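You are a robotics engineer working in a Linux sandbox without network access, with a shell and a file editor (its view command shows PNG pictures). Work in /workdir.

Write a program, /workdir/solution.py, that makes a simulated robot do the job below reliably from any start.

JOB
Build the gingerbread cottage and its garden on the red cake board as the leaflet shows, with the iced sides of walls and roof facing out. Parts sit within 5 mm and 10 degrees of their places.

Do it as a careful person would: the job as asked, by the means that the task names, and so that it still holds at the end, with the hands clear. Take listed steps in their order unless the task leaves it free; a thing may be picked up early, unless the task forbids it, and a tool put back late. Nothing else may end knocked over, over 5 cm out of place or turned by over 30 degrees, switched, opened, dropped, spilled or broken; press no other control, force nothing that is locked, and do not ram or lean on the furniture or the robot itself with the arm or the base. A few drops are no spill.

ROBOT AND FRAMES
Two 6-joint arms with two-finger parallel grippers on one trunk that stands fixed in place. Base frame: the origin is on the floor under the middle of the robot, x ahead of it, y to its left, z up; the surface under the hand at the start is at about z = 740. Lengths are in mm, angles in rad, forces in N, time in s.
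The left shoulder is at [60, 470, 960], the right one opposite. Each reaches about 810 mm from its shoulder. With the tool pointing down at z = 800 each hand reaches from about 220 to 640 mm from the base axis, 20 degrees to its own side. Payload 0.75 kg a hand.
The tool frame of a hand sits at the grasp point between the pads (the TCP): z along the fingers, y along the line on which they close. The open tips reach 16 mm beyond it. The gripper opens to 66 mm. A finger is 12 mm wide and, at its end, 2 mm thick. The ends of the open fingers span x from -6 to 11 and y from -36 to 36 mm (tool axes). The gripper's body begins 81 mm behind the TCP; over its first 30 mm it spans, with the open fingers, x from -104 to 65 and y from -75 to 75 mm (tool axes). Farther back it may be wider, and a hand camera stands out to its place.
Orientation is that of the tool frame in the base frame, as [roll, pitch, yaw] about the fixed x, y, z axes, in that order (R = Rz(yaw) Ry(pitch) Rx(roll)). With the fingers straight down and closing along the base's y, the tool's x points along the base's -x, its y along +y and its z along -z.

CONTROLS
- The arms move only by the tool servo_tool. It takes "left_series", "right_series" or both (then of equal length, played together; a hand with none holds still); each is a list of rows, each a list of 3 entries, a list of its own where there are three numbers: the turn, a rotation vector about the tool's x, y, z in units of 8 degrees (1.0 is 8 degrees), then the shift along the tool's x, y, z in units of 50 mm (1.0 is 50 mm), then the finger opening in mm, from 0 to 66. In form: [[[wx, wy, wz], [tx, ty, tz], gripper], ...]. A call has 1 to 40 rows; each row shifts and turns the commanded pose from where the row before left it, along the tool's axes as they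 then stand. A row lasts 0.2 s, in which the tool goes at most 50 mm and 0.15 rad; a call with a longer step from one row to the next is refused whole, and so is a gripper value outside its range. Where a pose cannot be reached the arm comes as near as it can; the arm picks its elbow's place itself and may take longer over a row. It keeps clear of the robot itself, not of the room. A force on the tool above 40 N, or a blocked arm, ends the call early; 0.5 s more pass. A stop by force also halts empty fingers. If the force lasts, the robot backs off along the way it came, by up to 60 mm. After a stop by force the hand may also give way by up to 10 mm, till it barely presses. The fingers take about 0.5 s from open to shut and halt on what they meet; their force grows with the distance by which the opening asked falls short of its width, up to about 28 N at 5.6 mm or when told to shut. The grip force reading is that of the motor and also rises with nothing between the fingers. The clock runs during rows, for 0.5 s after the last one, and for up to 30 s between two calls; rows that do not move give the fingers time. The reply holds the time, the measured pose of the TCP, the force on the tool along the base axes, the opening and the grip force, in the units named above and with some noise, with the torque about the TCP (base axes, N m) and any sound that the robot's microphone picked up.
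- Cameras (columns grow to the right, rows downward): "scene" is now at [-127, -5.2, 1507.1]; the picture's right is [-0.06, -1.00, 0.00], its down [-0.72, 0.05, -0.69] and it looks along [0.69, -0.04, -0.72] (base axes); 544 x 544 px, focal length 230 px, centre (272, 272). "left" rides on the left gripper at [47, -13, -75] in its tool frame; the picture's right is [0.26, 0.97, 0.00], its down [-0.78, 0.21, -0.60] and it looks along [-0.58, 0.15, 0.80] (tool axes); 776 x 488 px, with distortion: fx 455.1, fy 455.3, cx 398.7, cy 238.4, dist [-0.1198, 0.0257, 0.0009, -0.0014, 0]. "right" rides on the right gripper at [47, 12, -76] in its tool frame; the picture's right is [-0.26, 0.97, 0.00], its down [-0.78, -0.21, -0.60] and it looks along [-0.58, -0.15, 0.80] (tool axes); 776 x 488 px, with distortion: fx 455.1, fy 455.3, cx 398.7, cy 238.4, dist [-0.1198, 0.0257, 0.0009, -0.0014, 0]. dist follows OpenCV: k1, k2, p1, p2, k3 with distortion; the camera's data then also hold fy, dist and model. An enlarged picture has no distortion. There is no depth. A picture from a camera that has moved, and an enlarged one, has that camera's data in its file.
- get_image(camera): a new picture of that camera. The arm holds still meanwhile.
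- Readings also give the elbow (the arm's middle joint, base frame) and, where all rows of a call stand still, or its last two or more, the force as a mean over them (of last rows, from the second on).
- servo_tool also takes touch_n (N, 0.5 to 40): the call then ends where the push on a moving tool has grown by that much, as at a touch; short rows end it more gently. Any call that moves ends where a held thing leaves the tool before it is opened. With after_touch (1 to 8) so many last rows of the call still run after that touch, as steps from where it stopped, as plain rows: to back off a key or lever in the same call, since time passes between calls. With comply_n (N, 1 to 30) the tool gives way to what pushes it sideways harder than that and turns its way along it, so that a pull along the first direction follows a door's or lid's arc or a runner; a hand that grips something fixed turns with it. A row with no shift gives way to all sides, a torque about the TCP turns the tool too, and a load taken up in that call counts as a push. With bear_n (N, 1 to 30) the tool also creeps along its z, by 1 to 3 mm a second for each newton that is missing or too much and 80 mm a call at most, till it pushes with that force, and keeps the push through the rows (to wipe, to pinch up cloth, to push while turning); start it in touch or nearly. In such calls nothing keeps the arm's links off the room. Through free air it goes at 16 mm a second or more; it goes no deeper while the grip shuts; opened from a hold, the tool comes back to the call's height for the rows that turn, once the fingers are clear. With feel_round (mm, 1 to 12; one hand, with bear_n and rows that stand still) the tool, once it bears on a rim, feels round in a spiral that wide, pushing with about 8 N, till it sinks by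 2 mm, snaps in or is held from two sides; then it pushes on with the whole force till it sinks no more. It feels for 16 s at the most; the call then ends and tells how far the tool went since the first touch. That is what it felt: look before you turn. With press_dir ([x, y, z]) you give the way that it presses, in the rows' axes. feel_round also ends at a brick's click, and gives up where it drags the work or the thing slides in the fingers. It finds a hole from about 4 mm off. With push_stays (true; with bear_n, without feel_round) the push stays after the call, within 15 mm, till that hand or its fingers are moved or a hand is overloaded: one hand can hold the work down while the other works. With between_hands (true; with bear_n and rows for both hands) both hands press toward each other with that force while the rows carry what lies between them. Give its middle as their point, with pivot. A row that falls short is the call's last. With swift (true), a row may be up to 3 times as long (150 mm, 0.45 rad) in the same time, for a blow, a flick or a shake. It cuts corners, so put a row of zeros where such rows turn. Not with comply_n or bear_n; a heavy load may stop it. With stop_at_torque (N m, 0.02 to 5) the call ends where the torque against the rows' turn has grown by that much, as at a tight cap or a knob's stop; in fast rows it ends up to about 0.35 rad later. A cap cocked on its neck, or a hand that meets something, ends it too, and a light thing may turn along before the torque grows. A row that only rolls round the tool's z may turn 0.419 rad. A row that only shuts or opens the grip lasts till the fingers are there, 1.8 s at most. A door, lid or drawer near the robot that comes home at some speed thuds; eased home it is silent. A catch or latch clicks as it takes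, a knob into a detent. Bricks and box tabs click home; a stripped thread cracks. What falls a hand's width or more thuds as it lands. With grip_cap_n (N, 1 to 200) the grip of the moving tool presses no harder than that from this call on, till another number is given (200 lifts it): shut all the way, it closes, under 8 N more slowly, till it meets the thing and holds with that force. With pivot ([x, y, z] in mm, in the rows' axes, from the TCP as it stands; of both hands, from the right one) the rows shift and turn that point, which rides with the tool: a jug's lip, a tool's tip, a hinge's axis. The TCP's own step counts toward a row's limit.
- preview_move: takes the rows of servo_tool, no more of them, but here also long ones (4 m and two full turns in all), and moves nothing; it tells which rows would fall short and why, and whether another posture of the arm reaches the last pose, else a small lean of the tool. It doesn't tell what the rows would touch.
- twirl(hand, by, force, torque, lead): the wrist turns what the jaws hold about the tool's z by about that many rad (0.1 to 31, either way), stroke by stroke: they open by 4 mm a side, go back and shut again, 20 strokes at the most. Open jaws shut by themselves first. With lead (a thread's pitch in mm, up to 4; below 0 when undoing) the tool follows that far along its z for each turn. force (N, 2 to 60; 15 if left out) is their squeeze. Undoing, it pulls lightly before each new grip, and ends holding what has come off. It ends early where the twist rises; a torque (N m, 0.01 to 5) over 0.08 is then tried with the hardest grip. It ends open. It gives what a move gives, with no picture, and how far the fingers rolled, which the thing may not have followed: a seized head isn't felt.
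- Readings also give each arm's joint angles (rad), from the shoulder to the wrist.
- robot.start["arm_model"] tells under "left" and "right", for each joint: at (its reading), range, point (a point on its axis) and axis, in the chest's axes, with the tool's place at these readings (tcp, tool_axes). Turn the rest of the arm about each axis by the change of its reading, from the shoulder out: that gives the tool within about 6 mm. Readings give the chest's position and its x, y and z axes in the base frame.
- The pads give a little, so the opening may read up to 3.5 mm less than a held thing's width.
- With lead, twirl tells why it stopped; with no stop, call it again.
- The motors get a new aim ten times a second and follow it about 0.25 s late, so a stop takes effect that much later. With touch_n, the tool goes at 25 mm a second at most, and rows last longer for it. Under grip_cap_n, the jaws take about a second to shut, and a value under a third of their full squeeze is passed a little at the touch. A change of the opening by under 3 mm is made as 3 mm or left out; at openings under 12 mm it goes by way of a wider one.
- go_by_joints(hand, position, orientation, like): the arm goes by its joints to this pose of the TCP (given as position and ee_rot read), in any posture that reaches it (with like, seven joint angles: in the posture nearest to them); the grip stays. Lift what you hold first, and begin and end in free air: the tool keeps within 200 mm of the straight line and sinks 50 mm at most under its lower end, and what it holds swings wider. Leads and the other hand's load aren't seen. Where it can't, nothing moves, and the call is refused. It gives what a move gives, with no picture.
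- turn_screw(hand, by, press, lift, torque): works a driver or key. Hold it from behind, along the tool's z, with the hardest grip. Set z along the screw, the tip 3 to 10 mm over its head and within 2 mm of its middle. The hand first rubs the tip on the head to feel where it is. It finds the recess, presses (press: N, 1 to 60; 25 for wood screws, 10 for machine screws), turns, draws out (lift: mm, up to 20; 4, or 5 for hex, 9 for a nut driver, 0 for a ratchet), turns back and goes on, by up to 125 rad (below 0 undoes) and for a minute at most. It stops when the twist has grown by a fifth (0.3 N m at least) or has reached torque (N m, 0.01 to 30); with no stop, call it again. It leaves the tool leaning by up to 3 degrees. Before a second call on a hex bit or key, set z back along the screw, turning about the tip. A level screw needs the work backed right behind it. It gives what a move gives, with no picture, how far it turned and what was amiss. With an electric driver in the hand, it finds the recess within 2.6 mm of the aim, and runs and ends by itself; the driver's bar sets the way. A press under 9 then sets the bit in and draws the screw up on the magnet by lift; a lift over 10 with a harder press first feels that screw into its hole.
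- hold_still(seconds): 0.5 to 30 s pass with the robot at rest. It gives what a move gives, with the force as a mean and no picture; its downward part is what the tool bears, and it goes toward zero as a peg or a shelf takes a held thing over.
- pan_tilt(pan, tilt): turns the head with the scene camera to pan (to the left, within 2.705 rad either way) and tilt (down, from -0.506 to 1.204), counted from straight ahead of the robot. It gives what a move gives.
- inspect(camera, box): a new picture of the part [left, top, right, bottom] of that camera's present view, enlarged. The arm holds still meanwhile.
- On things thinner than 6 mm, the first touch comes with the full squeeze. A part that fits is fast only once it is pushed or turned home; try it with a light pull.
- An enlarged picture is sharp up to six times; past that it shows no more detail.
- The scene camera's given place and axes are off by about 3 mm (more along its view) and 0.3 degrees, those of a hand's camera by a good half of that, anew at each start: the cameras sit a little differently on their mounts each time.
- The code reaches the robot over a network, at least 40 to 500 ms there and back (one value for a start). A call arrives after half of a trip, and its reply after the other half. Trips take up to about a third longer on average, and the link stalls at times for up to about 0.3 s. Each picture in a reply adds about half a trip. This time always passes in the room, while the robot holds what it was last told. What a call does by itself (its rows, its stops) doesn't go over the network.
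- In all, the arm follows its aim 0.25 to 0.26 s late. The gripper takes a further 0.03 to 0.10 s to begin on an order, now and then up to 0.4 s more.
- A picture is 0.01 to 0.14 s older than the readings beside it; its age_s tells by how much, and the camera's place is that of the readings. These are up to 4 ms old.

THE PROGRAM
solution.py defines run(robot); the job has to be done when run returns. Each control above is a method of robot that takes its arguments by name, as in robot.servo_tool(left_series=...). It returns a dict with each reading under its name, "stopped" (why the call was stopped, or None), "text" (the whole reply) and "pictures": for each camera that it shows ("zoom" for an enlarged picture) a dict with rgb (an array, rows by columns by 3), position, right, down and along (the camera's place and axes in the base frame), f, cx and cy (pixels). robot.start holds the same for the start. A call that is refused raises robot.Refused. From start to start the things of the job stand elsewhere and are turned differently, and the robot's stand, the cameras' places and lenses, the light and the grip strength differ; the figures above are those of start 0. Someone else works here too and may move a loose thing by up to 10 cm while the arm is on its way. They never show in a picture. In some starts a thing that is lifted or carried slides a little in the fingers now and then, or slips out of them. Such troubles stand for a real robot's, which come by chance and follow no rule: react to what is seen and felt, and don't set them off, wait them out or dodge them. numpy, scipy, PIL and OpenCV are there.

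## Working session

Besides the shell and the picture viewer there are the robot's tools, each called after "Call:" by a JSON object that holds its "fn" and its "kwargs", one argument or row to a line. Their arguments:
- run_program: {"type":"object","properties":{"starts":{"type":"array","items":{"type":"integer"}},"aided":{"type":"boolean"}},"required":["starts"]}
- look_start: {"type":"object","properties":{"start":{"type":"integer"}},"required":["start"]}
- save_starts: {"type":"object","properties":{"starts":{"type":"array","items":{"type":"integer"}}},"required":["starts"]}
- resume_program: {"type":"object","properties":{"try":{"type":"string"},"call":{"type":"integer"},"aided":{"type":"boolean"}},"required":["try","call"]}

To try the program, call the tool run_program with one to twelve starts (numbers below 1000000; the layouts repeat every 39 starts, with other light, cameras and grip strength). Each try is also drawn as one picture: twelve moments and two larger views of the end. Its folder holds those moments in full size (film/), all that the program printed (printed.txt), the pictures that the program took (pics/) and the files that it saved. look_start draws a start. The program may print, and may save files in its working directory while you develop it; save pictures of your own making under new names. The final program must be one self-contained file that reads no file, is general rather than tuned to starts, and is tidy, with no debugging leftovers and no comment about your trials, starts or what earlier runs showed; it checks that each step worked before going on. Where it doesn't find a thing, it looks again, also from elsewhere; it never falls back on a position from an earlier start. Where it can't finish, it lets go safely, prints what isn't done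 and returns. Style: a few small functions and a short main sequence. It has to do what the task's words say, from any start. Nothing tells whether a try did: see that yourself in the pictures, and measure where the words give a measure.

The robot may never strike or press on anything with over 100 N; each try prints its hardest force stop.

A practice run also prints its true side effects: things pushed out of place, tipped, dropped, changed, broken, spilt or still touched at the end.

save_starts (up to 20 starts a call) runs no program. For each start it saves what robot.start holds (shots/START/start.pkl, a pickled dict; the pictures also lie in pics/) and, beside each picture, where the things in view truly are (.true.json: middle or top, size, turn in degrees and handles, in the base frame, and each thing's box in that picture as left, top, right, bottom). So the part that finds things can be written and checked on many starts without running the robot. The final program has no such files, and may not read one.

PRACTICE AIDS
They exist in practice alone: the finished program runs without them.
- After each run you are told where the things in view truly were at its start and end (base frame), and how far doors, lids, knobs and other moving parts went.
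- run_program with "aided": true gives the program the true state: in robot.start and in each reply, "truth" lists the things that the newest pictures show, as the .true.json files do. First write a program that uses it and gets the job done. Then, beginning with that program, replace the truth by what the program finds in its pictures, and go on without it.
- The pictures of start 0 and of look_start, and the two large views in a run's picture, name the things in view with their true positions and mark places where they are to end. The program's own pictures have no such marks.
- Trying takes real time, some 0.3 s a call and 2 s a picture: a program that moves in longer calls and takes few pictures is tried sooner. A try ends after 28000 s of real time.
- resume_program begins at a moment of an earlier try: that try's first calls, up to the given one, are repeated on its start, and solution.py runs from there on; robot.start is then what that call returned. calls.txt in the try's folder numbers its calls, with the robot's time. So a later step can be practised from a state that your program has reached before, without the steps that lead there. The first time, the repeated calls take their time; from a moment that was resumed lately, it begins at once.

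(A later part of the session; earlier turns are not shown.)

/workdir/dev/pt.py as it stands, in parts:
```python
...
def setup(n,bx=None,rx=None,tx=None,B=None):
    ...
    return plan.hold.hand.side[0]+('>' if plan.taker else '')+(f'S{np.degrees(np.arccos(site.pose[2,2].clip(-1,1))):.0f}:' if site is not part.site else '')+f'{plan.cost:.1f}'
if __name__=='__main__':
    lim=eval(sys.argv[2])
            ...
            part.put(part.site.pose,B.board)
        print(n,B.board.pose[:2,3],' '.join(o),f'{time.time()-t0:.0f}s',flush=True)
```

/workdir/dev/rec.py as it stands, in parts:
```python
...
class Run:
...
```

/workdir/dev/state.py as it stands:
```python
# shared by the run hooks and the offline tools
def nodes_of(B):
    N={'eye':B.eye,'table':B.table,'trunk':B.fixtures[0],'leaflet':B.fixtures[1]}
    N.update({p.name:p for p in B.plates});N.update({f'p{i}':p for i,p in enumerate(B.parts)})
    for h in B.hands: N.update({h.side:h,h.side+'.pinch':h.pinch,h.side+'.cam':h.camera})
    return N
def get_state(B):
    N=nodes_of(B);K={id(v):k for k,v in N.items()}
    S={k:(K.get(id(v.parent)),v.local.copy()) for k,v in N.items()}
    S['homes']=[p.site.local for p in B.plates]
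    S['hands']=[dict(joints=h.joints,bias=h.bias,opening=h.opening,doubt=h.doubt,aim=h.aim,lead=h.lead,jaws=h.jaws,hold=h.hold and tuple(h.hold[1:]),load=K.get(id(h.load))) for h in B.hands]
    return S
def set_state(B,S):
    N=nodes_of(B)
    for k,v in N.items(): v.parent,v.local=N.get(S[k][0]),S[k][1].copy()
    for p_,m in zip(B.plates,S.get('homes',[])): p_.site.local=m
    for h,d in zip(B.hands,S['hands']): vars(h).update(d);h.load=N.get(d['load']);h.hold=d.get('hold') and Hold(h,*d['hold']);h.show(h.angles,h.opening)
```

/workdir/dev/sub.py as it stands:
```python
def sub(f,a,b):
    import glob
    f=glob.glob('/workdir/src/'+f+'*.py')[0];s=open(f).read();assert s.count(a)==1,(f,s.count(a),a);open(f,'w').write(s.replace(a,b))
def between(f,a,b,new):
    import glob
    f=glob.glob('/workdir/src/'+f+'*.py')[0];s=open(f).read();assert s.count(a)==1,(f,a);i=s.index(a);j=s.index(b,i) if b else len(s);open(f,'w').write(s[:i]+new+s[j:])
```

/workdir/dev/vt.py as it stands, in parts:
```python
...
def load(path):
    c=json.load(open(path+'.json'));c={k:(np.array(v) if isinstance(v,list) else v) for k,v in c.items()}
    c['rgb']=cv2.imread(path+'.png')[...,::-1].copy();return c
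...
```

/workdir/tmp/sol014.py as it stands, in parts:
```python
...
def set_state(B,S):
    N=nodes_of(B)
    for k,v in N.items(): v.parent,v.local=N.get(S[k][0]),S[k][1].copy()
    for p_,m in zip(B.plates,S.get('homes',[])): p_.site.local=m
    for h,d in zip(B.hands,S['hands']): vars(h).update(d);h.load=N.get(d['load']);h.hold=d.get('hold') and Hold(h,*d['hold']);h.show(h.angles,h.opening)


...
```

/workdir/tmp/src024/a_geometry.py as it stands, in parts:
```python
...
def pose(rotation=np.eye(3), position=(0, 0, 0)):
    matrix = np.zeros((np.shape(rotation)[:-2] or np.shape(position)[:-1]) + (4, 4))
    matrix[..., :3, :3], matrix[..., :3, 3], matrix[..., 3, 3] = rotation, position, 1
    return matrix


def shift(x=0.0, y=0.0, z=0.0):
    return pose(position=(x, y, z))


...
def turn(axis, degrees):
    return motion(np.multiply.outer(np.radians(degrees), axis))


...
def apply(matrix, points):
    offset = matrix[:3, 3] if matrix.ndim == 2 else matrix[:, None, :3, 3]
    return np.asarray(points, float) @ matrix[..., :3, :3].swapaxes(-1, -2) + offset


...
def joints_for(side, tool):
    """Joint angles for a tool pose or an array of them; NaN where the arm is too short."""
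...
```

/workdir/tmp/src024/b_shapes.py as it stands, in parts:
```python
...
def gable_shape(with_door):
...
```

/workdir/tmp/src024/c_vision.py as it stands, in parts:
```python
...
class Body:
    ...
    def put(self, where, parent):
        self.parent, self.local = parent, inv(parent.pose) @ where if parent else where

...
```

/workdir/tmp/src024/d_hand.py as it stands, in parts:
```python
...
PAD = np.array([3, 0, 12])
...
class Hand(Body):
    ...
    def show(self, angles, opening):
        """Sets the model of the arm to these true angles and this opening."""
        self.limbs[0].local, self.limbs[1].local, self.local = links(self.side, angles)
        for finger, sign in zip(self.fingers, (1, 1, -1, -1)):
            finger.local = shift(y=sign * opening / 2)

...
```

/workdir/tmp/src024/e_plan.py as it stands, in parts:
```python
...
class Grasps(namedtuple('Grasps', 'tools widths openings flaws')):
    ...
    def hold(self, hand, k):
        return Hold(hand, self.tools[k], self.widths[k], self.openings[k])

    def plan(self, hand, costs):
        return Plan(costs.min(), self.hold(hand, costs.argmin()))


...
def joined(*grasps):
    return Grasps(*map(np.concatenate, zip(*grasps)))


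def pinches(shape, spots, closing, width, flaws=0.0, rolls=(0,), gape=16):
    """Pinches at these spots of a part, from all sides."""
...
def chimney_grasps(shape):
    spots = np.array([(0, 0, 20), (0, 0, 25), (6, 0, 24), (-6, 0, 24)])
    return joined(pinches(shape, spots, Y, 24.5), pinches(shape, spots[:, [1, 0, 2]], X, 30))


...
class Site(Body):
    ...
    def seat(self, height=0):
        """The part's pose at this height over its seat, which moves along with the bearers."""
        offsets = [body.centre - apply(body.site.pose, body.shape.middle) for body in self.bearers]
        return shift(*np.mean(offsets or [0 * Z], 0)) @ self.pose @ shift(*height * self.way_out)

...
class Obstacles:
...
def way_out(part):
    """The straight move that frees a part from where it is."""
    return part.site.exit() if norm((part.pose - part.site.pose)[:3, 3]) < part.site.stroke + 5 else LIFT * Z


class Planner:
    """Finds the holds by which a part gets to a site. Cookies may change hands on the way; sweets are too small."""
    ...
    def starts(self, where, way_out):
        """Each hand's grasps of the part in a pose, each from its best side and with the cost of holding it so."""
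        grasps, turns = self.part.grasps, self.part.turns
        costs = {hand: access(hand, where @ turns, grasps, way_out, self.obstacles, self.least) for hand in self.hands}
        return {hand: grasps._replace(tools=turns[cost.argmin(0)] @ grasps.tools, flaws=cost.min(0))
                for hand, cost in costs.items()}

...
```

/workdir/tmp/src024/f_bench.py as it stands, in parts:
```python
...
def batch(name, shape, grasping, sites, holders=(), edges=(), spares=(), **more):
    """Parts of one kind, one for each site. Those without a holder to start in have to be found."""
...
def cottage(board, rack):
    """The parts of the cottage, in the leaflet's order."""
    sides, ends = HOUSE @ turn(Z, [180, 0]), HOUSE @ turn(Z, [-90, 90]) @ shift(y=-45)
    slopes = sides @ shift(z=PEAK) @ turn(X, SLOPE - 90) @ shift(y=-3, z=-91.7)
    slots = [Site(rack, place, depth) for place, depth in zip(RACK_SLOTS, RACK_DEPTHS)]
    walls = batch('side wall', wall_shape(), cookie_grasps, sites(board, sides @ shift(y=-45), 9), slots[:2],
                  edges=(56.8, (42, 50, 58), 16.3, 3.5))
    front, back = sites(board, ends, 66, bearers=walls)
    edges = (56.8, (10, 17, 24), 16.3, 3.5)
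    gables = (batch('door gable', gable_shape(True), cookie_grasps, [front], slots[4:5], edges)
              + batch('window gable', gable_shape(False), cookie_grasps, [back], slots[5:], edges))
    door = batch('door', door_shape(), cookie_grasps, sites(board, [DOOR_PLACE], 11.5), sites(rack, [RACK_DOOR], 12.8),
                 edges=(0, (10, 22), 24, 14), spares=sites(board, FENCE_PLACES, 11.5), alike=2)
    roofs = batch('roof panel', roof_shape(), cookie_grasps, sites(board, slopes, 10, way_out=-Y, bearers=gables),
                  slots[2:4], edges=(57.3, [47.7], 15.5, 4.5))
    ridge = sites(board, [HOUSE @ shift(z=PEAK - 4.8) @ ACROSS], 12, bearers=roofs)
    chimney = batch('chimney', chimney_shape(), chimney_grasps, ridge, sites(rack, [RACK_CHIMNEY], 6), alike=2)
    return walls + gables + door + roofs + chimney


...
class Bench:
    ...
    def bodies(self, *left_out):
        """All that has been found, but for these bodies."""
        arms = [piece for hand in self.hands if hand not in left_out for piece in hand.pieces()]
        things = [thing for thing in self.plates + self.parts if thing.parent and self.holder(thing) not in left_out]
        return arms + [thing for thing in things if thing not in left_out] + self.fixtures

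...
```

```bash
cd /workdir; cat > dev/pt6.py <<'EOF'
import sys;sys.path.insert(0,'/workdir/dev')
argv=sys.argv;sys.argv=argv[:1]
from rec import *
np.set_printoptions(precision=2,suppress=True,linewidth=220)
for a in argv[1:]:
    run,n,i=a.split(':');R=Run(run);r=[x for x in R.fits if x['n']<=int(n)][-1];set_state(R.B,r['post']);B=R.B;part=B.parts[int(i)]
    for h in B.hands: h.load=None
    print(a,part.name,part.centre,'site',part.site.pose[:3,3],[np.degrees(h.bias) for h in B.hands])
    ob=Obstacles(B.bodies(part,*B.hands))
    for least in (2.5,-0.5):
        P=Planner(part,B.hands,ob,B.board.centre*(1,.5,1)+(-65,0,50),least)
        st=P.starts(part.pose,way_out(part));en=P.at(part.site)
        for nm,d,w in(('start',st,part.pose),('end',en,part.site.seat())):
            for h,g in d.items():
                k=g.flaws.argmin();t=w@g.tools[k]
                print(' ',least,nm,h.side,np.isfinite(g.flaws).sum(),'%.1f'%g.flaws.min(),apply(g.tools[k],PAD),t[:3,2],joints_for(h.side,t)-h.bias if np.isfinite(g.flaws.min()) else '')
EOF
python dev/pt6.py 024_start41:338:3 024_start61:360:3 024_start54:322:3 024_start70:951:8; grep -n "no way" runs/024_start61/dev.log | head -2
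```

```text
024_start41:338:3 window gable [584.42 191.92 806.41] site [540.64 -92.16 751.63] [array([ 0.53,  0.97, -1.63, -2.26,  2.33, -2.47]), array([ 0.46, -1.65,  2.4 , -0.97, -3.08,  2.38])]
  2.5 start left 215 0.5 [-36.22   0.    53.53] [ 0.04 -0.87 -0.5 ] [ 0.11  0.91  1.31  1.26  1.1  -2.04]
  2.5 start right 0 inf [56.8  -3.66 12.  ] [ 0.86  0.04 -0.5 ] 
  2.5 end left 0 inf [56.8  -3.66 12.  ] [-0.87  0.02 -0.5 ] 
  2.5 end right 87 0.5 [-9.43  0.   83.27] [ 0.01  0.71 -0.71] [ 0.42  0.84  1.19  0.93  0.99 -1.66]
  -0.5 start left 222 0.5 [-36.22   0.    53.53] [ 0.04 -0.87 -0.5 ] [ 0.11  0.91  1.31  1.26  1.1  -2.04]
  -0.5 start right 0 inf [56.8  -3.66 12.  ] [ 0.86  0.04 -0.5 ] 
  -0.5 end left 0 inf [56.8  -3.66 12.  ] [-0.87  0.02 -0.5 ] 
  -0.5 end right 125 0.5 [-9.43  0.   83.27] [ 0.01  0.71 -0.71] [ 0.42  0.84  1.19  0.93  0.99 -1.66]
024_start61:360:3 window gable [586.08 179.7  807.74] site [540.79 -94.34 752.23] [array([ 0.73, -0.93,  1.56,  0.38, -0.54, -2.52]), array([-1.28, -1.54,  2.12,  2.38, -0.36, -1.52])]
  2.5 start left 205 0.5 [-36.22   0.    53.53] [ 0.   -0.87 -0.5 ] [ 0.12  0.98  1.16  1.18  1.19 -2.01]
  2.5 start right 0 inf [56.8  -3.66 12.  ] [ 0.87 -0.   -0.49] 
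  2.5 end left 0 inf [56.8  -3.66 12.  ] [-0.86  0.02 -0.5 ] 
  2.5 end right 92 0.5 [-9.43  0.   83.27] [ 0.02  0.71 -0.71] [ 0.45  0.83  1.2   0.87  0.94 -1.61]
  -0.5 start left 214 0.5 [-36.22   0.    53.53] [ 0.   -0.87 -0.5 ] [ 0.12  0.98  1.16  1.18  1.19 -2.01]
  -0.5 start right 0 inf [56.8  -3.66 12.  ] [ 0.87 -0.   -0.49] 
  -0.5 end left 0 inf [56.8  -3.66 12.  ] [-0.86  0.02 -0.5 ] 
  -0.5 end right 142 0.5 [-9.43  0.   83.27] [ 0.02  0.71 -0.71] [ 0.45  0.83  1.2   0.87  0.94 -1.61]
024_start54:322:3 window gable [586.43 184.82 807.3 ] site [537.48 -95.05 752.13] [array([ 0.41,  2.13, -3.71, -4.78,  4.04,  2.82]), array([-1.08,  0.77, -1.19,  0.64,  2.57, -0.37])]
  2.5 start left 212 0.5 [-36.22   0.    53.53] [ 0.02 -0.87 -0.5 ] [ 0.12  0.91  1.29  1.29  1.09 -2.12]
  2.5 start right 0 inf [56.8  -3.66 12.  ] [ 0.87  0.02 -0.5 ] 
  2.5 end left 1 3.2 [30.27  0.   82.28] [-0.01 -0.87 -0.5 ] [0.62 1.18 0.65 1.17 0.86 1.62]
  2.5 end right 97 0.5 [-9.43  0.   83.27] [ 0.01  0.71 -0.71] [ 0.45  0.79  1.27  0.91  0.88 -1.64]
  -0.5 start left 220 0.5 [-36.22   0.    53.53] [ 0.02 -0.87 -0.5 ] [ 0.12  0.91  1.29  1.29  1.09 -2.12]
  -0.5 start right 0 inf [56.8  -3.66 12.  ] [ 0.87  0.02 -0.5 ] 
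  -0.5 end left 6 2.9 [50.11  0.   55.52] [-0.01 -0.87 -0.5 ] [ 0.6   1.16  0.77  1.24  0.83 -1.65]
  -0.5 end right 146 0.5 [-9.43  0.   83.27] [ 0.01  0.71 -0.71] [ 0.45  0.79  1.27  0.91  0.88 -1.64]
024_start70:951:8 tree [348.42 -37.75 787.57] site [537.2  -31.02 752.05] [array([-1.88, -0.98,  1.82,  4.86, -0.5 , -0.27]), array([ 0.9 ,  0.64, -0.78, -2.4 , -0.01,  2.59])]
  2.5 start left 93 0.6 [-3.43  0.   41.42] [-0.02 -0.86 -0.5 ] [ 0.87  0.77  1.68  1.78  0.67 -2.38]
  2.5 start right 54 0.7 [ 3.43 -0.   41.42] [ 0.02  0.71 -0.7 ] [0.76 0.57 1.92 1.57 0.52 0.97]
  2.5 end left 6 2.3 [-2.45  0.   58.19] [-0.01 -0.87 -0.5 ] [ 0.62  1.16  0.79  1.11  0.91 -1.67]
  2.5 end right 0 inf [ 0.   -3.66 10.  ] [ 0.87 -0.01 -0.5 ] 
  -0.5 start left 96 0.6 [-3.43  0.   41.42] [-0.02 -0.86 -0.5 ] [ 0.87  0.77  1.68  1.78  0.67 -2.38]
  -0.5 start right 85 0.7 [ 3.43 -0.   41.42] [ 0.02  0.71 -0.7 ] [0.76 0.57 1.92 1.57 0.52 0.97]
  -0.5 end left 6 2.3 [-2.45  0.   58.19] [-0.01 -0.87 -0.5 ] [ 0.62  1.16  0.79  1.11  0.91 -1.67]
  -0.5 end right 0 inf [ 0.   -3.66 10.  ] [ 0.87 -0.01 -0.5 ] 
284:[345 596s] SETBACK no way to bring the window gable to its place
296:[354 638s] SETBACK no way to bring the window gable to its place
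```

```bash
cd /workdir; sed -n 80,293p src/b_shapes.py
```

```text
def mirrored(half):
    """A whole outline from its right half, listed upward."""
    return np.array(list(half) + [(-x, y) for x, y in half[::-1] if x], float)


def sleeve(rings, colour):
    return [([np.array([a[i - 1], a[i], b[i], b[i - 1]])], colour)
            for a, b in zip(rings, rings[1:]) for i in range(len(a))]


def loft(rings, colour):
    return sleeve(rings, colour) + [([rings[0][::-1]], colour), ([rings[-1]], colour)]


def prism(outline, z0, z1, colour):
    return loft([level(outline, z0), level(outline, z1)], colour)


def box(x0, x1, y0, y1, z0, z1, colour):
    return prism(rectangle(x0, x1, y0, y1), z0, z1, colour)


def circles(profile):
    return [level(arc(0, 0, radius)[:-1], z) for radius, z in profile]


def collar(foot, top, mouth, bore, height, throat):
    """A round socket."""
    return (sleeve(circles([(foot, 0), (top, height), (mouth, height)]), WHITE)
            + sleeve(circles([(mouth, height), (bore, throat), (bore, 0)]), SHADED))


def bars(length, span, height):
    """Two bevelled bars along x with a gap of span between them."""
    near, thick, bevel = span / 2, 5.4, 2
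    section = [(near, 0), (near + thick, 0), (near + thick, height - 1.5), (near + thick - 1.5, height),
               (near + bevel, height), (near, height - 2.5)]
    bar = moved(frame(X, Y), prism(section, -length / 2, length / 2, WHITE))
    bar[0] = (bar[0][0], SHADED)
    return bar + moved(turn(Z, 180), bar)


def socket(width, height, depth=6.0):
    """A frame of bars round a foot that is width along x and depth along y."""
    play, lap = 1.1, 5.8
    return (bars(width + play + lap, depth + play, height)
            + moved(turn(Z, 90), bars(depth + play + lap, width + play, height))
            + [([level(rectangle(-width, width, -depth - play, depth + play) / 2, 0.3)], HOLLOW)] * (depth < 10))


def slab(length, width, radius, colour):
    x, y = length / 2 - radius, width / 2 - radius
    corners = [(x, y), (-x, y), (-x, -y), (x, -y)]
    outline = np.vstack([arc(*c, radius, 90 * k, 90 * k + 90, 3) for k, c in enumerate(corners)])
    return prism(outline, -PLATE, 0, colour)


def cookie(outline, icing, colour=GINGER, holes=(), both_sides=False):
    """A flat part, x across, z up and iced on its -y side."""
    rings = [outline] + [hole[::-1] for hole in holes]
    faces = [([level(r, 3) for r in rings], colour), ([level(r, -3)[::-1] for r in rings], colour)]
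    for ring in rings:
        faces += sleeve([level(ring, -3), level(ring, 3)], colour)
    for line in icing:
        line = np.array(line, float)
        beside = unit(np.gradient(line, axis=0)) @ [[0, -1], [1, 0]] * 1.1
        band = [([level(np.vstack([line + beside, (line - beside)[::-1]]), 3.6)], WHITE)]
        faces += band + (moved(turn(Y, 180), band) if both_sides else [])
    return Shape(moved(UPRIGHT, faces))


def window(x, z, half):
    steps = (-half, 0, half)
    return ([[(x - half, z + d), (x + half, z + d)] for d in steps]
            + [[(x + d, z - half), (x + d, z + half)] for d in steps])


def slot(mouth, end):
    """The outline of a cross-lap slot at x = 45, from its inner to its outer lip."""
    half, lip = 3.7, mouth + np.sign(end - mouth) * 2
    return [(43 - half, mouth), (45 - half, lip), (45 - half, end), (45 + half, end),
            (45 + half, lip), (47 + half, mouth)]


PEAK = 55.5 + 65 * np.tan(np.radians(SLOPE))


def wall_shape():
    outline = mirrored([(65, 0), (65, 66)] + slot(66, 32)[::-1])
    x, z, half = 18.9, 34.6, 11
    return cookie(outline, window(x, z, half) + window(-x, z, half))


def gable_shape(with_door):
    a, b, top = 51.4, 36, 10.1
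    tab = np.array([(a, 0), (a, top - 2), (a - 2, top), (b + 2, top), (b, top - 2), (b, 0)])
    tab = apply(shift(0, PEAK) @ turn(Z, -SLOPE), level(tab, 0))[:, :2]
    doorway = [(0, 43.7), (8.5, 39.8), (13, 29.8), (13, 0)] if with_door else []
    outline = mirrored(doorway + slot(0, 33.9) + [(65, 0), (65, 55.5), *tab, (0, PEAK)])
    z, r = 78.7, 11
    icing = [arc(0, z, r), [(-r, z), (r, z)], [(0, z - r), (0, z + r)]]
    arch = [[(17, 2), *arc(0, 31.3, 17, 0, 180, 8), (-17, 2)]]
    return cookie(outline, icing + (arch if with_door else window(0, 34.5, 14.1)))


def roof_shape():
    outline = mirrored([(65, 0), (65, 92), (7.8, 92), (7.8, 86.1)])
    holes = [rectangle(x - 4.5, x + 4.5, 37.9, 57.4) for x in (-45, 45)]
    icing = [arc(16 * k - 8 * (count - 1), 14.1 + 16.2 * row, 8, 180, 360, 5)
             for row, count in enumerate((8, 7, 4, 3, 8)) for k in range(count)]
    return cookie(outline, icing, holes=holes)


def door_shape():
    outline = mirrored([(10.5, 0), (12, 1.5), (12, 30.2), (8.8, 37.9), (0, 42)])
    return cookie(outline, [arc(0, 28.2, 6.2)], CHERRY, both_sides=True)


def tree_shape():
    outline = mirrored([(6, 0), (9, 3), (9, 16.6), (23, 16.6), (10.5, 36.8), (17.6, 36.8),
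                        (5.7, 54.8), (10.6, 54.8), (0, 72)])
    icing = [[(-x, z + sag), (-x / 2, z), (x / 2, z), (x, z + sag)]
             for x, z, sag in ((15, 21.8, 3), (11, 41, 3), (6.2, 58.4, 2))]
    return cookie(outline, icing, GREEN, both_sides=True)


def fence_shape():
    outline = mirrored([(25, 0), (27, 2), (27, 27.9), (18, 37), (9, 27.9), (0, 37)])
    icing = [[(-24, 21.8), (24, 21.8)]] + [[(x, 14.4), (x, 31.9)] for x in (-18, 0, 18)]
    return cookie(outline, icing, both_sides=True)


def chimney_shape():
    x, y, z, top = 15.1, 12.3, 11.1, 33.9
    section = mirrored([(x - z / np.tan(np.radians(SLOPE)), z), (x, 0), (x, top)])
    return Shape(moved(UPRIGHT, prism(section, -y, y, GINGER)) + box(-16, 16, -13, 13, top, 38, WHITE)
                 + box(-3.4, 3.4, -6, 6, -1.1, z, GINGER))


def lollipop_shape():
    heights = np.array([-10.2, -9, -7.4, -5.1, -1.8, 1.8, 5.1, 7.4, 9, 10.2]) / 10.4
    rings = circles(np.column_stack([np.sqrt(1 - heights ** 2), heights]) * 10.8 + (0, 52.5))
    ball = [(loops, WHITE if k // 16 in (2, 6) else PINK) for k, (loops, _) in enumerate(loft(rings, PINK))]
    return Shape(ball + loft(circles([(0.8, 0), (2, 1), (2.5, 2.5), (2.5, 43)]), WHITE))


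def gumdrop_shape(colour):
    """Gumdrops are glossy and often in shadow, so only their hue tells where their edges are."""
    profile = [(8.1, 0), (8.7, 0.8), (8.5, 12.3), (6.6, 16.8), (3.3, 19.4), (0.5, 20.1)]
    return Shape(loft(circles(profile), colour), cues=(0, 0, 1))


ACROSS = turn(Z, -90)
HOUSE = shift(45.8)
DOOR_PLACE = shift(-23.5, -19)
TREE_PLACES = [shift(x, y) @ ACROSS for x, y in ((86, 108), (15.8, 108), (86, -108))]
LOLLIPOP_PLACES = [shift(-46.3, y) for y in (95.2, -95.2)]
FENCE_PLACES = [shift(-102.7, y) @ ACROSS for y in (97.1, -97.1)]
RING_PLACES = [shift(x, y) for x in (-61.6, -103.6) for y in (30.1, -30.1)]
RACK_SLOTS = [shift(54 * k - 135, -20) @ ACROSS for k in range(6)]
RACK_DEPTHS = np.repeat([12.3, 20, 12.8], 2)
RACK_DOOR, RACK_CHIMNEY = shift(-110, 90), shift(-35, 90) @ ACROSS
TRAY_TREES = [shift(69.6, y) @ ACROSS for y in (75, 0, -75)]
TRAY_FENCES = [shift(-60.4, y) @ ACROSS for y in (50, -50)]
TRAY_CONES = [shift(-0.2, y) for y in (50, -30.2)]
TRAY_RINGS = [shift(-124.6, y) for y in (-74.5, -24.7, 25.1, 74.9)]


def spread(places, faces):
    return [face for place in places for face in moved(place, faces)]


def board_shape():
    rails = bars(73.2, 7.1, 8.9) + moved(turn(Z, 90), bars(12.7, 131.5, 9))
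    return Shape(slab(248.9, 279.4, 1.5, RED) + spread([HOUSE @ shift(y=45), HOUSE @ shift(y=-45)], rails)
                 + moved(DOOR_PLACE, socket(24, 11.2)) + spread(TREE_PLACES, socket(18, 12))
                 + spread(FENCE_PLACES, socket(54, 11.3))
                 + spread(LOLLIPOP_PLACES, collar(9.6, 7.9, 3.5, 3.5, 16.3, 15))
                 + spread(RING_PLACES, collar(13.9, 12.9, 9.8, 10, 5.3, 2)))


def rack_shape():
    holders = [face for place, depth in zip(RACK_SLOTS, RACK_DEPTHS) for face in moved(place, socket(130, depth))]
    return Shape(moved(shift(0.6, 3.6), slab(318.8, 227.3, 10, WHITE)) + holders + moved(RACK_DOOR, socket(24, 12.8))
                 + moved(RACK_CHIMNEY, socket(30, 5.2, 24)))


def tray_shape():
    return Shape(moved(shift(0, -0.3), slab(298, 229.1, 10, WHITE)) + spread(TRAY_TREES, socket(18, 12.5))
                 + spread(TRAY_FENCES, socket(54, 12.4))
                 + spread(TRAY_CONES, collar(8, 6.7, 3.3, 3.3, 16.3, 15))
                 + spread(TRAY_RINGS, collar(12.9, 12.9, 9.5, 9.5, 4.2, 2)))


def leaflet_shape():
    return Shape(moved(shift(190, 0, -PLATE) @ turn(Y, 20), box(0, 4, -215, 215, 0, 297, WHITE)), grain=8)


def finger_shapes(sign):
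    """The wedge and the root of the finger on the tool's +y or -y side, with its pad at y = 0."""
    wedge = loft([level(rectangle(-20.5, 17.7, 5.3, 22.9), -32.2), level(rectangle(-1.9, 7.9, -0.1, 1.7), 16)], DARK)
    outline = mirrored([(18, -70), (28, -53), (27.5, -46.3), (24.7, -42), (17, -32.2)])
    root = moved(UPRIGHT, prism(outline, -26, -6.8, DARK))
    return [Shape([([face[::sign] * (1, sign, 1)], DARK) for (face,), _ in faces]) for faces in (wedge, root)]


def palm_shape(side):
    """The gripper's rail, motor, cameras and wrist."""
    lens = -13 if side == 'left' else 13
    return Shape(box(-20, 20, -75, 75, -95, -70, DARK) + box(-34, 32, -35, 35, -94, -80, DARK)
                 + box(-38, 15, -17, 17, -165, -93, DARK) + box(-114, -38, -22, 22, -134, -92, DARK)
                 + box(30, 64, lens - 9, lens + 9, -91, -77, DARK) + box(-22, 22, -28, 28, -220, -135, DARK), grain=6)
```

```bash
cd /workdir; cat > dev/ps.py <<'EOF'
# planner-only simulation: ps.py LAYOUTS PARTS "(x,dy)" seed
import sys;sys.path.insert(0,'/workdir/dev')
from pt import *
def sim(B,part,rg):
    o=[]
    for step in range(9):
        holder=B.holder(part);lv=[]
        orig=B.plan
        def pl(p_,s,least=2.5): lv.append(least);return orig(p_,s,least)
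        B.plan=pl
        try: plan,site=B.plan(part,part.site)
        except Setback: o.append('XX');break
        finally: del B.plan
        rel='~'*(len(lv)-1)
        def grab(hold):
            h=hold.hand;h.hold=hold;h.load=part;h.pinch.local=shift(*PAD)
            tool=hold.tool@shift(*PAD)@shift(rg.normal()*.8,0,rg.normal()*.8)@turn(Y,rg.normal()*1.5)@shift(*-PAD)
            part.put(h.pose@inv(tool),h.pinch)
        if not holder:
            o.append(plan.hold.hand.side[0]+rel);grab(plan.hold)
        elif plan.taker:
            o.append('>'+rel);holder.load=None;grab(plan.taker)
        else:
            t=site.seat()@plan.hold.tool;q=joints_for(holder.side,t)-holder.bias
            holder.load=None;part.put(site.seat(),site.parent)
            if site is part.site: o.append(f'{rel}{plan.cost:.1f}'+('!%.2f'%q[1])*int(q[1]>1.12));break
            o.append('_'+rel)
    else: o.append('LOOP')
    for h in B.hands: h.load=None
    part.put(part.site.pose,B.board)
    return ''.join(o)
if __name__=='__main__':
    x,dy=eval(sys.argv[3]);only=eval(sys.argv[2]);seed=int(sys.argv[4])
    for n in eval(sys.argv[1]):
        t0=time.time();rg=np.random.default_rng(n+100*seed);B=setup(n);o=[];home=B.board.pose.copy()
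        for h in B.hands: h.bias=np.radians(rg.normal(size=6)*[1,1.4,2,2.5,2.5,2]);h.show(h.angles,h.opening)
        def dr(p_,drift,yaw):
            m=p_.pose.copy()
            if m[0,3]>x+11:
                m[0,3]=x+rg.normal()*2;m[1,3]+=np.clip(-m[1,3],-dy,dy)+drift+rg.normal()*1.5;p_.put(m@turn(Z,yaw),B.table)
        s=1 if home[1,3]>0 else -1
        dr(B.board,s*(5.6+(home[0,3]-485)/50),s*1.1)
        for i,part in enumerate(B.parts):
            if i==2: dr(B.rack,2.5,-.2)
            if i==8: B.rack.local=B.rack.site.local
            if i==17: B.board.local=shift(max(home[0,3]-25-B.board.pose[0,3],0)*(home[0,3]>500))@B.board.local
            if part.parent and i in only: o.append(f'{i}:'+sim(B,part,rg))
            part.put(part.site.pose,B.board)
        print(n,np.round(home[:2,3]).astype(int),' '.join(o),f'{time.time()-t0:.0f}s',flush=True)
EOF
cd dev; export OMP_NUM_THREADS=1 OPENBLAS_NUM_THREADS=1
(timeout 560 python ps.py "[2,31,25,0,11,13]" "[0,1,2,3,4,5,6,7,8,9,10,13,14]" "(449,0)" 0 > ../tmp/ps1.txt 2>&1 &
timeout 560 python ps.py "[19,8,20,10,9,12]" "[0,1,2,3,4,5,6,7,8,9,10,13,14]" "(449,0)" 0 > ../tmp/ps2.txt 2>&1; wait); cat ../tmp/ps1.txt ../tmp/ps2.txt
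```

```text
2 [485 -85] 0:r0.0 1:l>0.1 2:l0.0 3:XX 4:l_r0.0 5:r0.6 6:l0.2 7:l0.2 8:r>0.0 9:r_l0.1 10:r0.0 13:r0.0 14:r0.0 75s
31 [ 485 -135] 0:r0.0 1:r>>0.0 2:l0.3 3:l>0.2 4:l_r0.0 5:r0.4 6:l>0.8 7:l~~>0.1 8:r>0.9!1.17 9:r0.1 10:r0.0 13:r0.1 14:r0.0 79s
25 [ 535 -135] 0:r0.0 1:l>0.3 2:l0.3 3:l>0.3 4:l_r0.1 5:r0.2 6:l>0.5 7:l~_~~~lXX 8:r>0.9!1.17 9:r0.1 10:r0.0 13:r0.0 14:r0.0 88s
0 [585 -85] 0:r0.4 1:l>0.3 2:l0.1 3:l~~~_~~l>0.6 4:l_r0.0 5:r0.6 6:l0.4 7:l0.2 8:r>0.5 9:r0.8 10:r0.0 13:r0.0 14:r0.0 78s
11 [ 435 -135] 0:r0.0 1:l_r0.3 2:l0.2 3:l>0.1 4:l_r0.0 5:r0.3 6:l>0.7 7:l~>0.2 8:r>0.0 9:r0.0 10:r0.0 13:r0.0 14:r0.0 79s
13 [435 -85] 0:r0.0 1:l>0.0 2:l0.0 3:l>>1.1!1.18 4:l_r0.0 5:r0.5 6:l0.3 7:l0.0 8:r>0.1 9:r0.8 10:r0.0 13:r0.0 14:r0.0 65s
19 [485 -35] 0:l0.1 1:l>0.1 2:l0.0 3:l>>0.5 4:l1.1 5:l_l>0.1 6:l0.3 7:l0.0 8:r>0.0 9:r>0.0 10:r0.0 13:r0.0 14:r0.0 59s
8 [535  15] 0:l0.0 1:l0.2 2:l0.0 3:l>0.2 4:l_l0.2 5:l>0.5 6:l0.2 7:l0.1 8:r>0.0 9:r>0.0 10:r0.0 13:r0.0 14:r0.0 47s
20 [485  65] 0:l0.0 1:l0.2 2:l0.0 3:l>0.9!1.17 4:l0.4 5:l0.3 6:l0.2 7:l0.0 8:r>0.0 9:r>0.0 10:r0.0 13:r0.2 14:r0.0 41s
10 [585  65] 0:l0.0 1:l0.1 2:l0.0 3:l0.1 4:l0.3 5:l0.3 6:l0.3 7:l0.0 8:r>0.0 9:r>0.0 10:r0.0 13:r0.6 14:r0.0 34s
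9 [435  65] 0:l0.0 1:l0.0 2:l0.0 3:l0.0 4:l0.2 5:l0.3 6:l0.2 7:l0.0 8:r>0.0 9:r>0.0 10:r0.0 13:r0.2 14:r0.0 37s
12 [435  15] 0:l0.0 1:l0.2 2:l0.0 3:l>0.1 4:l0.3 5:l>0.4 6:l0.2 7:l0.1 8:r>0.0 9:r>0.0 10:r0.0 13:r0.1 14:r0.0 38s
```

```bash
cd /workdir; cp -r src tmp/src024b; python - <<'EOF'
import sys;sys.path.insert(0,'dev')
from sub import *
sub('f',"""[front], slots[4:5], edges)
              + batch('window gable', gable_shape(False), cookie_grasps, [back], slots[5:], edges))""","""[front], slots[4:5], edges, slots[:2])
              + batch('window gable', gable_shape(False), cookie_grasps, [back], slots[5:], edges, slots[:2]))""")
EOF
cd dev; export OMP_NUM_THREADS=1 OPENBLAS_NUM_THREADS=1
(timeout 560 python ps.py "[2,31,25,0,11,13,19]" "[1,3,5,6,7,8,9]" "(445,10)" 0 > ../tmp/ps1.txt 2>&1 &
timeout 560 python ps.py "[22,6,25,1,16,17,7]" "[1,3,5,6,7,8,9]" "(445,10)" 1 > ../tmp/ps2.txt 2>&1; wait); cat ../tmp/ps1.txt ../tmp/ps2.txt; grep -h "plan chimney\|relaxed" ../runs/02[34]*/dev.log | cut -c1-150 | head -70
```

```text
2 [485 -85] 1:l>0.0 3:l_l>0.1 5:r0.8 6:l0.2 7:l0.1 8:r>0.0 9:r>0.0 52s
31 [ 485 -135] 1:l_l>0.2 3:l>0.1 5:r0.4 6:l1.5 7:l~~~XX 8:r>0.5!1.13 9:r0.2 152s
25 [ 535 -135] 1:l>0.2 3:l>0.2 5:r0.3 6:l>0.5 7:l~_l>>_l~~~>>LOOP 8:r>0.6!1.15 9:r0.2 195s
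0 [585 -85] 1:l>0.0 3:l_l>0.0 5:r0.5 6:l0.2 7:l0.2 8:r>0.3 9:r_l0.0 52s
11 [ 435 -135] 1:l>0.1 3:l>0.0 5:r0.3 6:l>0.7 7:l~>0.2 8:r>0.0 9:r0.0 38s
13 [435 -85] 1:l>0.4 3:l_l>0.4 5:r0.5 6:l0.3 7:l0.1 8:r>0.1 9:r0.8 47s
22 [485 -85] 1:l>0.3 3:l_l>0.2 5:r0.7 6:l0.3 7:l0.1 8:r>0.0 9:r>0.0 53s
6 [ 485 -135] 1:l>0.2 3:l>0.1 5:r0.3 6:l>0.5 7:l_~l~>~0.4 8:r>0.5!1.13 9:r0.1 110s
25 [ 535 -135] 1:l>0.3 3:l_l>0.0 5:r0.3 6:l>0.6 7:XX 8:r>0.7!1.16 9:r0.1 52s
1 [535 -85] 1:l>0.0 3:l_l>0.0 5:r0.5 6:l0.2 7:l0.3 8:r>0.0 9:r>0.0 39s
16 [ 435 -135] 1:r_r0.2 3:l>0.0 5:r0.2 6:l>0.6 7:XX 8:r>0.3 9:r0.0 73s
17 [435 -85] 1:l>0.0 3:l_l>0.0 5:r0.6 6:l0.2 7:l0.0 8:r>0.0 9:r0.8 45s
7 [535 -35] 1:l>0.0 3:l_l0.7 5:l_l>0.3 6:l0.2 7:l0.1 8:r>0.0 9:r>0.0 45s
[590 984s] plan chimney left cost 0.1 pad [ 0.  0. 20.] w 30.0   cpu 1.6
[609 1011s] plan chimney left cost 0.0 pad [-1.   0.7 21. ] w 30.0   cpu 0.0
[450 728s] plan chimney left cost 0.1 pad [ 0.  0. 20.] w 30.0   cpu 1.4
[466 751s] plan chimney left cost 0.0 pad [-0.9  3.2 17.9] w 30.0   cpu 0.0
[277 452s] relaxed (1.5,)
[604 922s] plan chimney left cost 8.5 pad [ 0.  0. 25.] w 24.5 -> pad [-0.  0. 25.]  cpu 10.7
[627 965s] plan chimney left cost 0.0 pad [-0.7 -0.6 23.7] w 24.5  STOPOVER [402.4 241.6 752.2] [ 0. -0.  1.] cpu 14.5
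[708 1046s] plan chimney left cost 4.3 pad [-0.  0. 25.] w 30.0 -> pad [ 0. -0. 20.]  cpu 2.9
[735 1086s] plan chimney left cost 4.0 pad [ 0.6 -2.4 28.3] w 30.0 -> pad [ 0.  0. 20.]  cpu 1.7
[762 1124s] plan chimney right cost 0.2 pad [ 2.8 -0.5 18.2] w 24.5   cpu 0.0
[673 1064s] plan chimney left cost 0.4 pad [-6.  0. 24.] w 24.5   cpu 1.4
[692 1098s] plan chimney left cost 0.1 pad [-6.2 -0.6 23. ] w 24.5   cpu 0.0
[629 1130s] plan chimney left cost 0.2 pad [ 0.  0. 25.] w 24.5   cpu 1.5
[650 1164s] plan chimney left cost 0.0 pad [-2.2 -0.3 23.7] w 24.5   cpu 0.0
[496 903s] plan chimney left cost 0.1 pad [ 0.  0. 20.] w 30.0   cpu 1.4
[511 926s] plan chimney left cost 0.0 pad [-0.7  2.8 19. ] w 30.0   cpu 0.0
[695 1091s] plan chimney left cost 0.3 pad [ 0.  0. 25.] w 24.5   cpu 1.1
[717 1126s] plan chimney left cost 0.2 pad [-1.7 -0.5 23. ] w 24.5   cpu 0.0
[768 1199s] relaxed (1.5,)
[768 1199s] plan chimney left cost 4.3 pad [ 6.  0. 24.] w 24.5 -> pad [-0. -6. 24.]  cpu 5.8
[788 1238s] relaxed (1.5,)
[788 1238s] plan chimney left cost 4.2 pad [ 6.1 -0.8 23. ] w 24.5 -> pad [-0. -6. 24.]  cpu 6.7
[824 1287s] plan chimney right cost 0.6 pad [-0.3 -6.8 23.9] w 30.0   cpu 0.0
[678 1021s] plan chimney left cost 0.2 pad [ 0.  0. 20.] w 24.5   cpu 1.4
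[695 1051s] plan chimney left cost 0.4 pad [-2.9  0.1 17.8] w 24.5   cpu 0.0
[480 852s] plan chimney left cost 0.0 pad [ 0.  0. 20.] w 30.0   cpu 1.5
[500 883s] plan chimney left cost 0.0 pad [ 0.2 -0.3 18.1] w 30.0   cpu 0.0
```

```bash
cd /workdir; python - <<'EOF'
import sys;sys.path.insert(0,'dev')
from sub import *
between('e',"def chimney_grasps","def lollipop_grasps",'''def chimney_grasps(shape):
    """Pinches in the middle of the faces, and near their edges, where they leave room for the other hand."""
    spots, flaws = np.array([(0, 0, 20), (0, 0, 25), (9, 0, 23), (-9, 0, 23)]), np.array([0, 0, 0.3, 0.3])
    return joined(pinches(shape, spots, Y, 24.5, flaws),
                  pinches(shape, spots[:, [1, 0, 2]] * (1, 0.7, 1), X, 30, flaws))


''')
EOF
cat > dev/pc.py <<'EOF'
import sys;sys.path.insert(0,'/workdir/dev')
from ps import *
for n in eval(sys.argv[1]):
  for seed in range(int(sys.argv[2])):
    rg=np.random.default_rng(n+100*seed);B=setup(n,445,448)
    for h in B.hands: h.bias=np.radians(rg.normal(size=6)*[1,1.4,2,2.5,2.5,2]);h.show(h.angles,h.opening)
    for p_ in B.parts[:7]: p_.put(p_.site.pose,B.board)
    part=B.parts[7];t=time.time();plan,to=B.plan(part,part.site)
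    d=lambda h:(apply(h.tool,PAD),h.tool[:3,2],h.width)
    print(n,seed,'%.1f'%plan.cost,to is part.site,*d(plan.hold),*(d(plan.taker) if plan.taker else ()),sim(B,part,rg),'%.0fs'%(time.time()-t),flush=True)
EOF
cd dev; export OMP_NUM_THREADS=1 OPENBLAS_NUM_THREADS=1
(timeout 400 python pc.py "[31,25,6]" 3 > ../tmp/ps1.txt 2>&1 &
timeout 400 python pc.py "[11,16,18,36]" 3 > ../tmp/ps2.txt 2>&1; wait); cat ../tmp/ps1.txt ../tmp/ps2.txt
```

```text
31 0 4.1 True [ 0.  0. 25.] [ 0.  0. -1.] 30.0 [ 0. -0. 20.] [ 1. -0.  0.] 24.5 l~_l~_l>0.2 76s
31 1 4.4 True [-9.  0. 23.] [ 0.71 -0.   -0.71] 24.5 [ 9. -0. 23.] [-0.87  0.   -0.5 ] 24.5 l_l~_l~>0.0 82s
31 2 3.9 True [ 0.  0. 25.] [ 0.  0. -1.] 30.0 [ 0.  0. 20.] [-1.  0.  0.] 24.5 l~>0.2 21s
25 0 4.2 True [ 0.  0. 25.] [ 0.  0. -1.] 30.0 [ 0.  0. 20.] [-1.  0.  0.] 24.5 l~>0.3 17s
25 1 4.3 True [ 9.  0. 23.] [-0.5   0.   -0.87] 24.5 [-9.  0. 23.] [ 0.97 -0.   -0.26] 24.5 l>0.2 10s
25 2 4.7 True [-9.  0. 23.] [-0.26  0.   -0.97] 24.5 [ 9. -0. 23.] [-1.  0.  0.] 24.5 l>0.1 18s
6 0 4.4 True [-0.  0. 25.] [ 0.    0.26 -0.97] 30.0 [-9.  0. 23.] [ 1. -0.  0.] 24.5 l>0.2 8s
6 1 4.1 True [ 0.  0. 25.] [ 0.   -0.26 -0.97] 30.0 [ 0. -0. 20.] [ 1. -0.  0.] 24.5 l~>0.2 22s
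6 2 4.2 True [ 0.  0. 25.] [ 0.  0. -1.] 30.0 [ 0. -0. 20.] [ 1. -0.  0.] 24.5 l>0.2 21s
11 0 1.8 True [-9.  0. 23.] [ 0.87  0.   -0.5 ] 24.5 l0.9 3s
11 1 2.0 True [-9.  0. 23.] [ 0.87  0.   -0.5 ] 24.5 l0.9!1.13 3s
11 2 1.5 True [-9.  0. 23.] [ 0.87  0.   -0.5 ] 24.5 l0.6 3s
16 0 1.9 True [-9.  0. 23.] [ 0.87  0.   -0.5 ] 24.5 l_l0.9 16s
16 1 2.1 True [-9.  0. 23.] [ 0.87  0.   -0.5 ] 24.5 l0.8 3s
16 2 1.9 True [-9.  0. 23.] [ 0.87  0.   -0.5 ] 24.5 l0.8 3s
18 0 2.4 True [-9.  0. 23.] [ 0.87  0.   -0.5 ] 24.5 l_l1.1!1.13 15s
18 1 1.9 True [-9.  0. 23.] [ 0.87  0.   -0.5 ] 24.5 l0.7 3s
18 2 2.2 True [-9.  0. 23.] [ 0.87  0.   -0.5 ] 24.5 l0.9!1.12 3s
36 0 2.0 True [-9.  0. 23.] [ 0.87  0.   -0.5 ] 24.5 l>0.0 6s
36 1 2.4 True [-9.  0. 23.] [ 0.87  0.   -0.5 ] 24.5 l1.1!1.14 3s
36 2 1.8 True [-9.  0. 23.] [ 0.87  0.   -0.5 ] 24.5 l0.7 3s
```

```bash
cd /workdir; python - <<'EOF'
import pickle
s=pickle.load(open('shots/0/start.pkl','rb'))
for side in ('left','right'):
    m=s['arm_model'][side]
    print(side,[ (j['range']) for j in (m['joints'] if 'joints' in m else m.values()) if isinstance(j,dict) and 'range' in j])
EOF
grep -h "reach" runs/02[234]*/dev.log | cut -c1-260 | head -20
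```

```text
left []
right []
[1553 3508s] !! ["right hand out of reach, approached as far as the arm can: row 36 (row 36: the arm can't take that pose from this posture; short by 37.0 mm and 0.07 rad)"]
[438 876s] !! ["left hand out of reach, approached as far as the arm can: row 30 (row 30: the arm would meet the robot's body; short by 11.0 mm and 0.087 rad)"]
[915 1777s] !! ["right hand out of reach, approached as far as the arm can: row 8 (row 8: the arm would meet the robot's body; short by 6.0 mm and 0.0 rad)"]
[985 1925s] !! ["right hand out of reach, approached as far as the arm can: row 7 (row 7: the arm would meet the robot's body; short by 6.0 mm and 0.0 rad)"]
[1416 2356s] !! ['right hand out of reach, approached as far as the arm can: row 3 (row 3: joint 2 at its end (1 is at the shoulder); short by 6.0 mm and 0.017 rad)']
[1457 2437s] !! ['right hand out of reach, approached as far as the arm can: row 4 (row 4: joint 2 at its end (1 is at the shoulder); short by 4.0 mm and 0.0 rad)']
[1458 2438s] !! ['right hand out of reach, approached as far as the arm can: row 4 (row 4: joint 2 at its end (1 is at the shoulder); short by 7.0 mm and 0.017 rad)']
[1465 2473s] !! ['right hand out of reach, approached as far as the arm can: row 1 (row 1: joint 2 at its end (1 is at the shoulder); short by 3.0 mm and 0.017 rad)']
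[1552 2591s] !! ['right hand out of reach, approached as far as the arm can: row 3 (row 3: joint 2 at its end (1 is at the shoulder); short by 6.0 mm and 0.0 rad)']
[424 667s] !! ["left hand out of reach, approached as far as the arm can: row 33 (row 33: the arm can't take that pose from this posture; short by 6.0 mm and 0.035 rad)"]
[1025 1701s] !! ["right hand out of reach, approached as far as the arm can: row 10 (row 10: the arm would meet the robot's body; short by 4.0 mm and 0.0 rad)"]
[1027 1727s] !! ["right hand out of reach, approached as far as the arm can: row 28 (row 28: the arm can't take that pose from this posture; short by 6.0 mm and 0.035 rad)"]
```

```bash
cd /workdir; python - <<'EOF'
import pickle
s=pickle.load(open('shots/0/start.pkl','rb'))
print(str(s['arm_model']['right'])[:1500])
EOF
grep -c "joint 2 at" runs/02[234]*/dev.log | grep -v ":0"; for r in $(grep -l "joint 2 at" runs/02[34]*/dev.log); do echo $r; grep -B6 -m1 "joint 2 at" $r | cut -c1-220; done
```

```text
{'at': [0.4222, 0.16598, 0.0, 1.45211, 0.00262, 1.54444, 0.41836], 'range': [[-3.05433, 3.05433], [-1.81514, 1.22173], [0.0, 0.0], [0.03491, 3.10669], [-3.05433, 3.05433], [-1.8326, 2.19911], [-3.05433, 3.05433]], 'point': [[60.0, -470.0, -48.1], [60.0, -470.0, 0.0], [60.0, -470.0, 0.0], [158.8, -425.6, 286.0], [341.0, -343.7, 276.5], [432.1, -302.8, 271.8], [430.0, -303.5, 167.1]], 'axis': [[0.0, 0.0, 1.0], [-0.4098, 0.9122, 0.0], [0.0, 0.0, 0.0], [-0.4098, 0.9122, 0.0], [0.9111, 0.4094, -0.0474], [-0.4097, 0.9122, 0.0026], [-0.0203, -0.0062, -0.9998]], 'slides': [False, False, False, False, False, False, False], 'tcp': [428.2, -304.0, 72.1], 'tool_axes': [[-0.9998, -0.003, 0.0195], [-0.0031, 1.0, -0.0062], [-0.0195, -0.0062, -0.9998]]}
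runs/022_start49/dev.log:5
```

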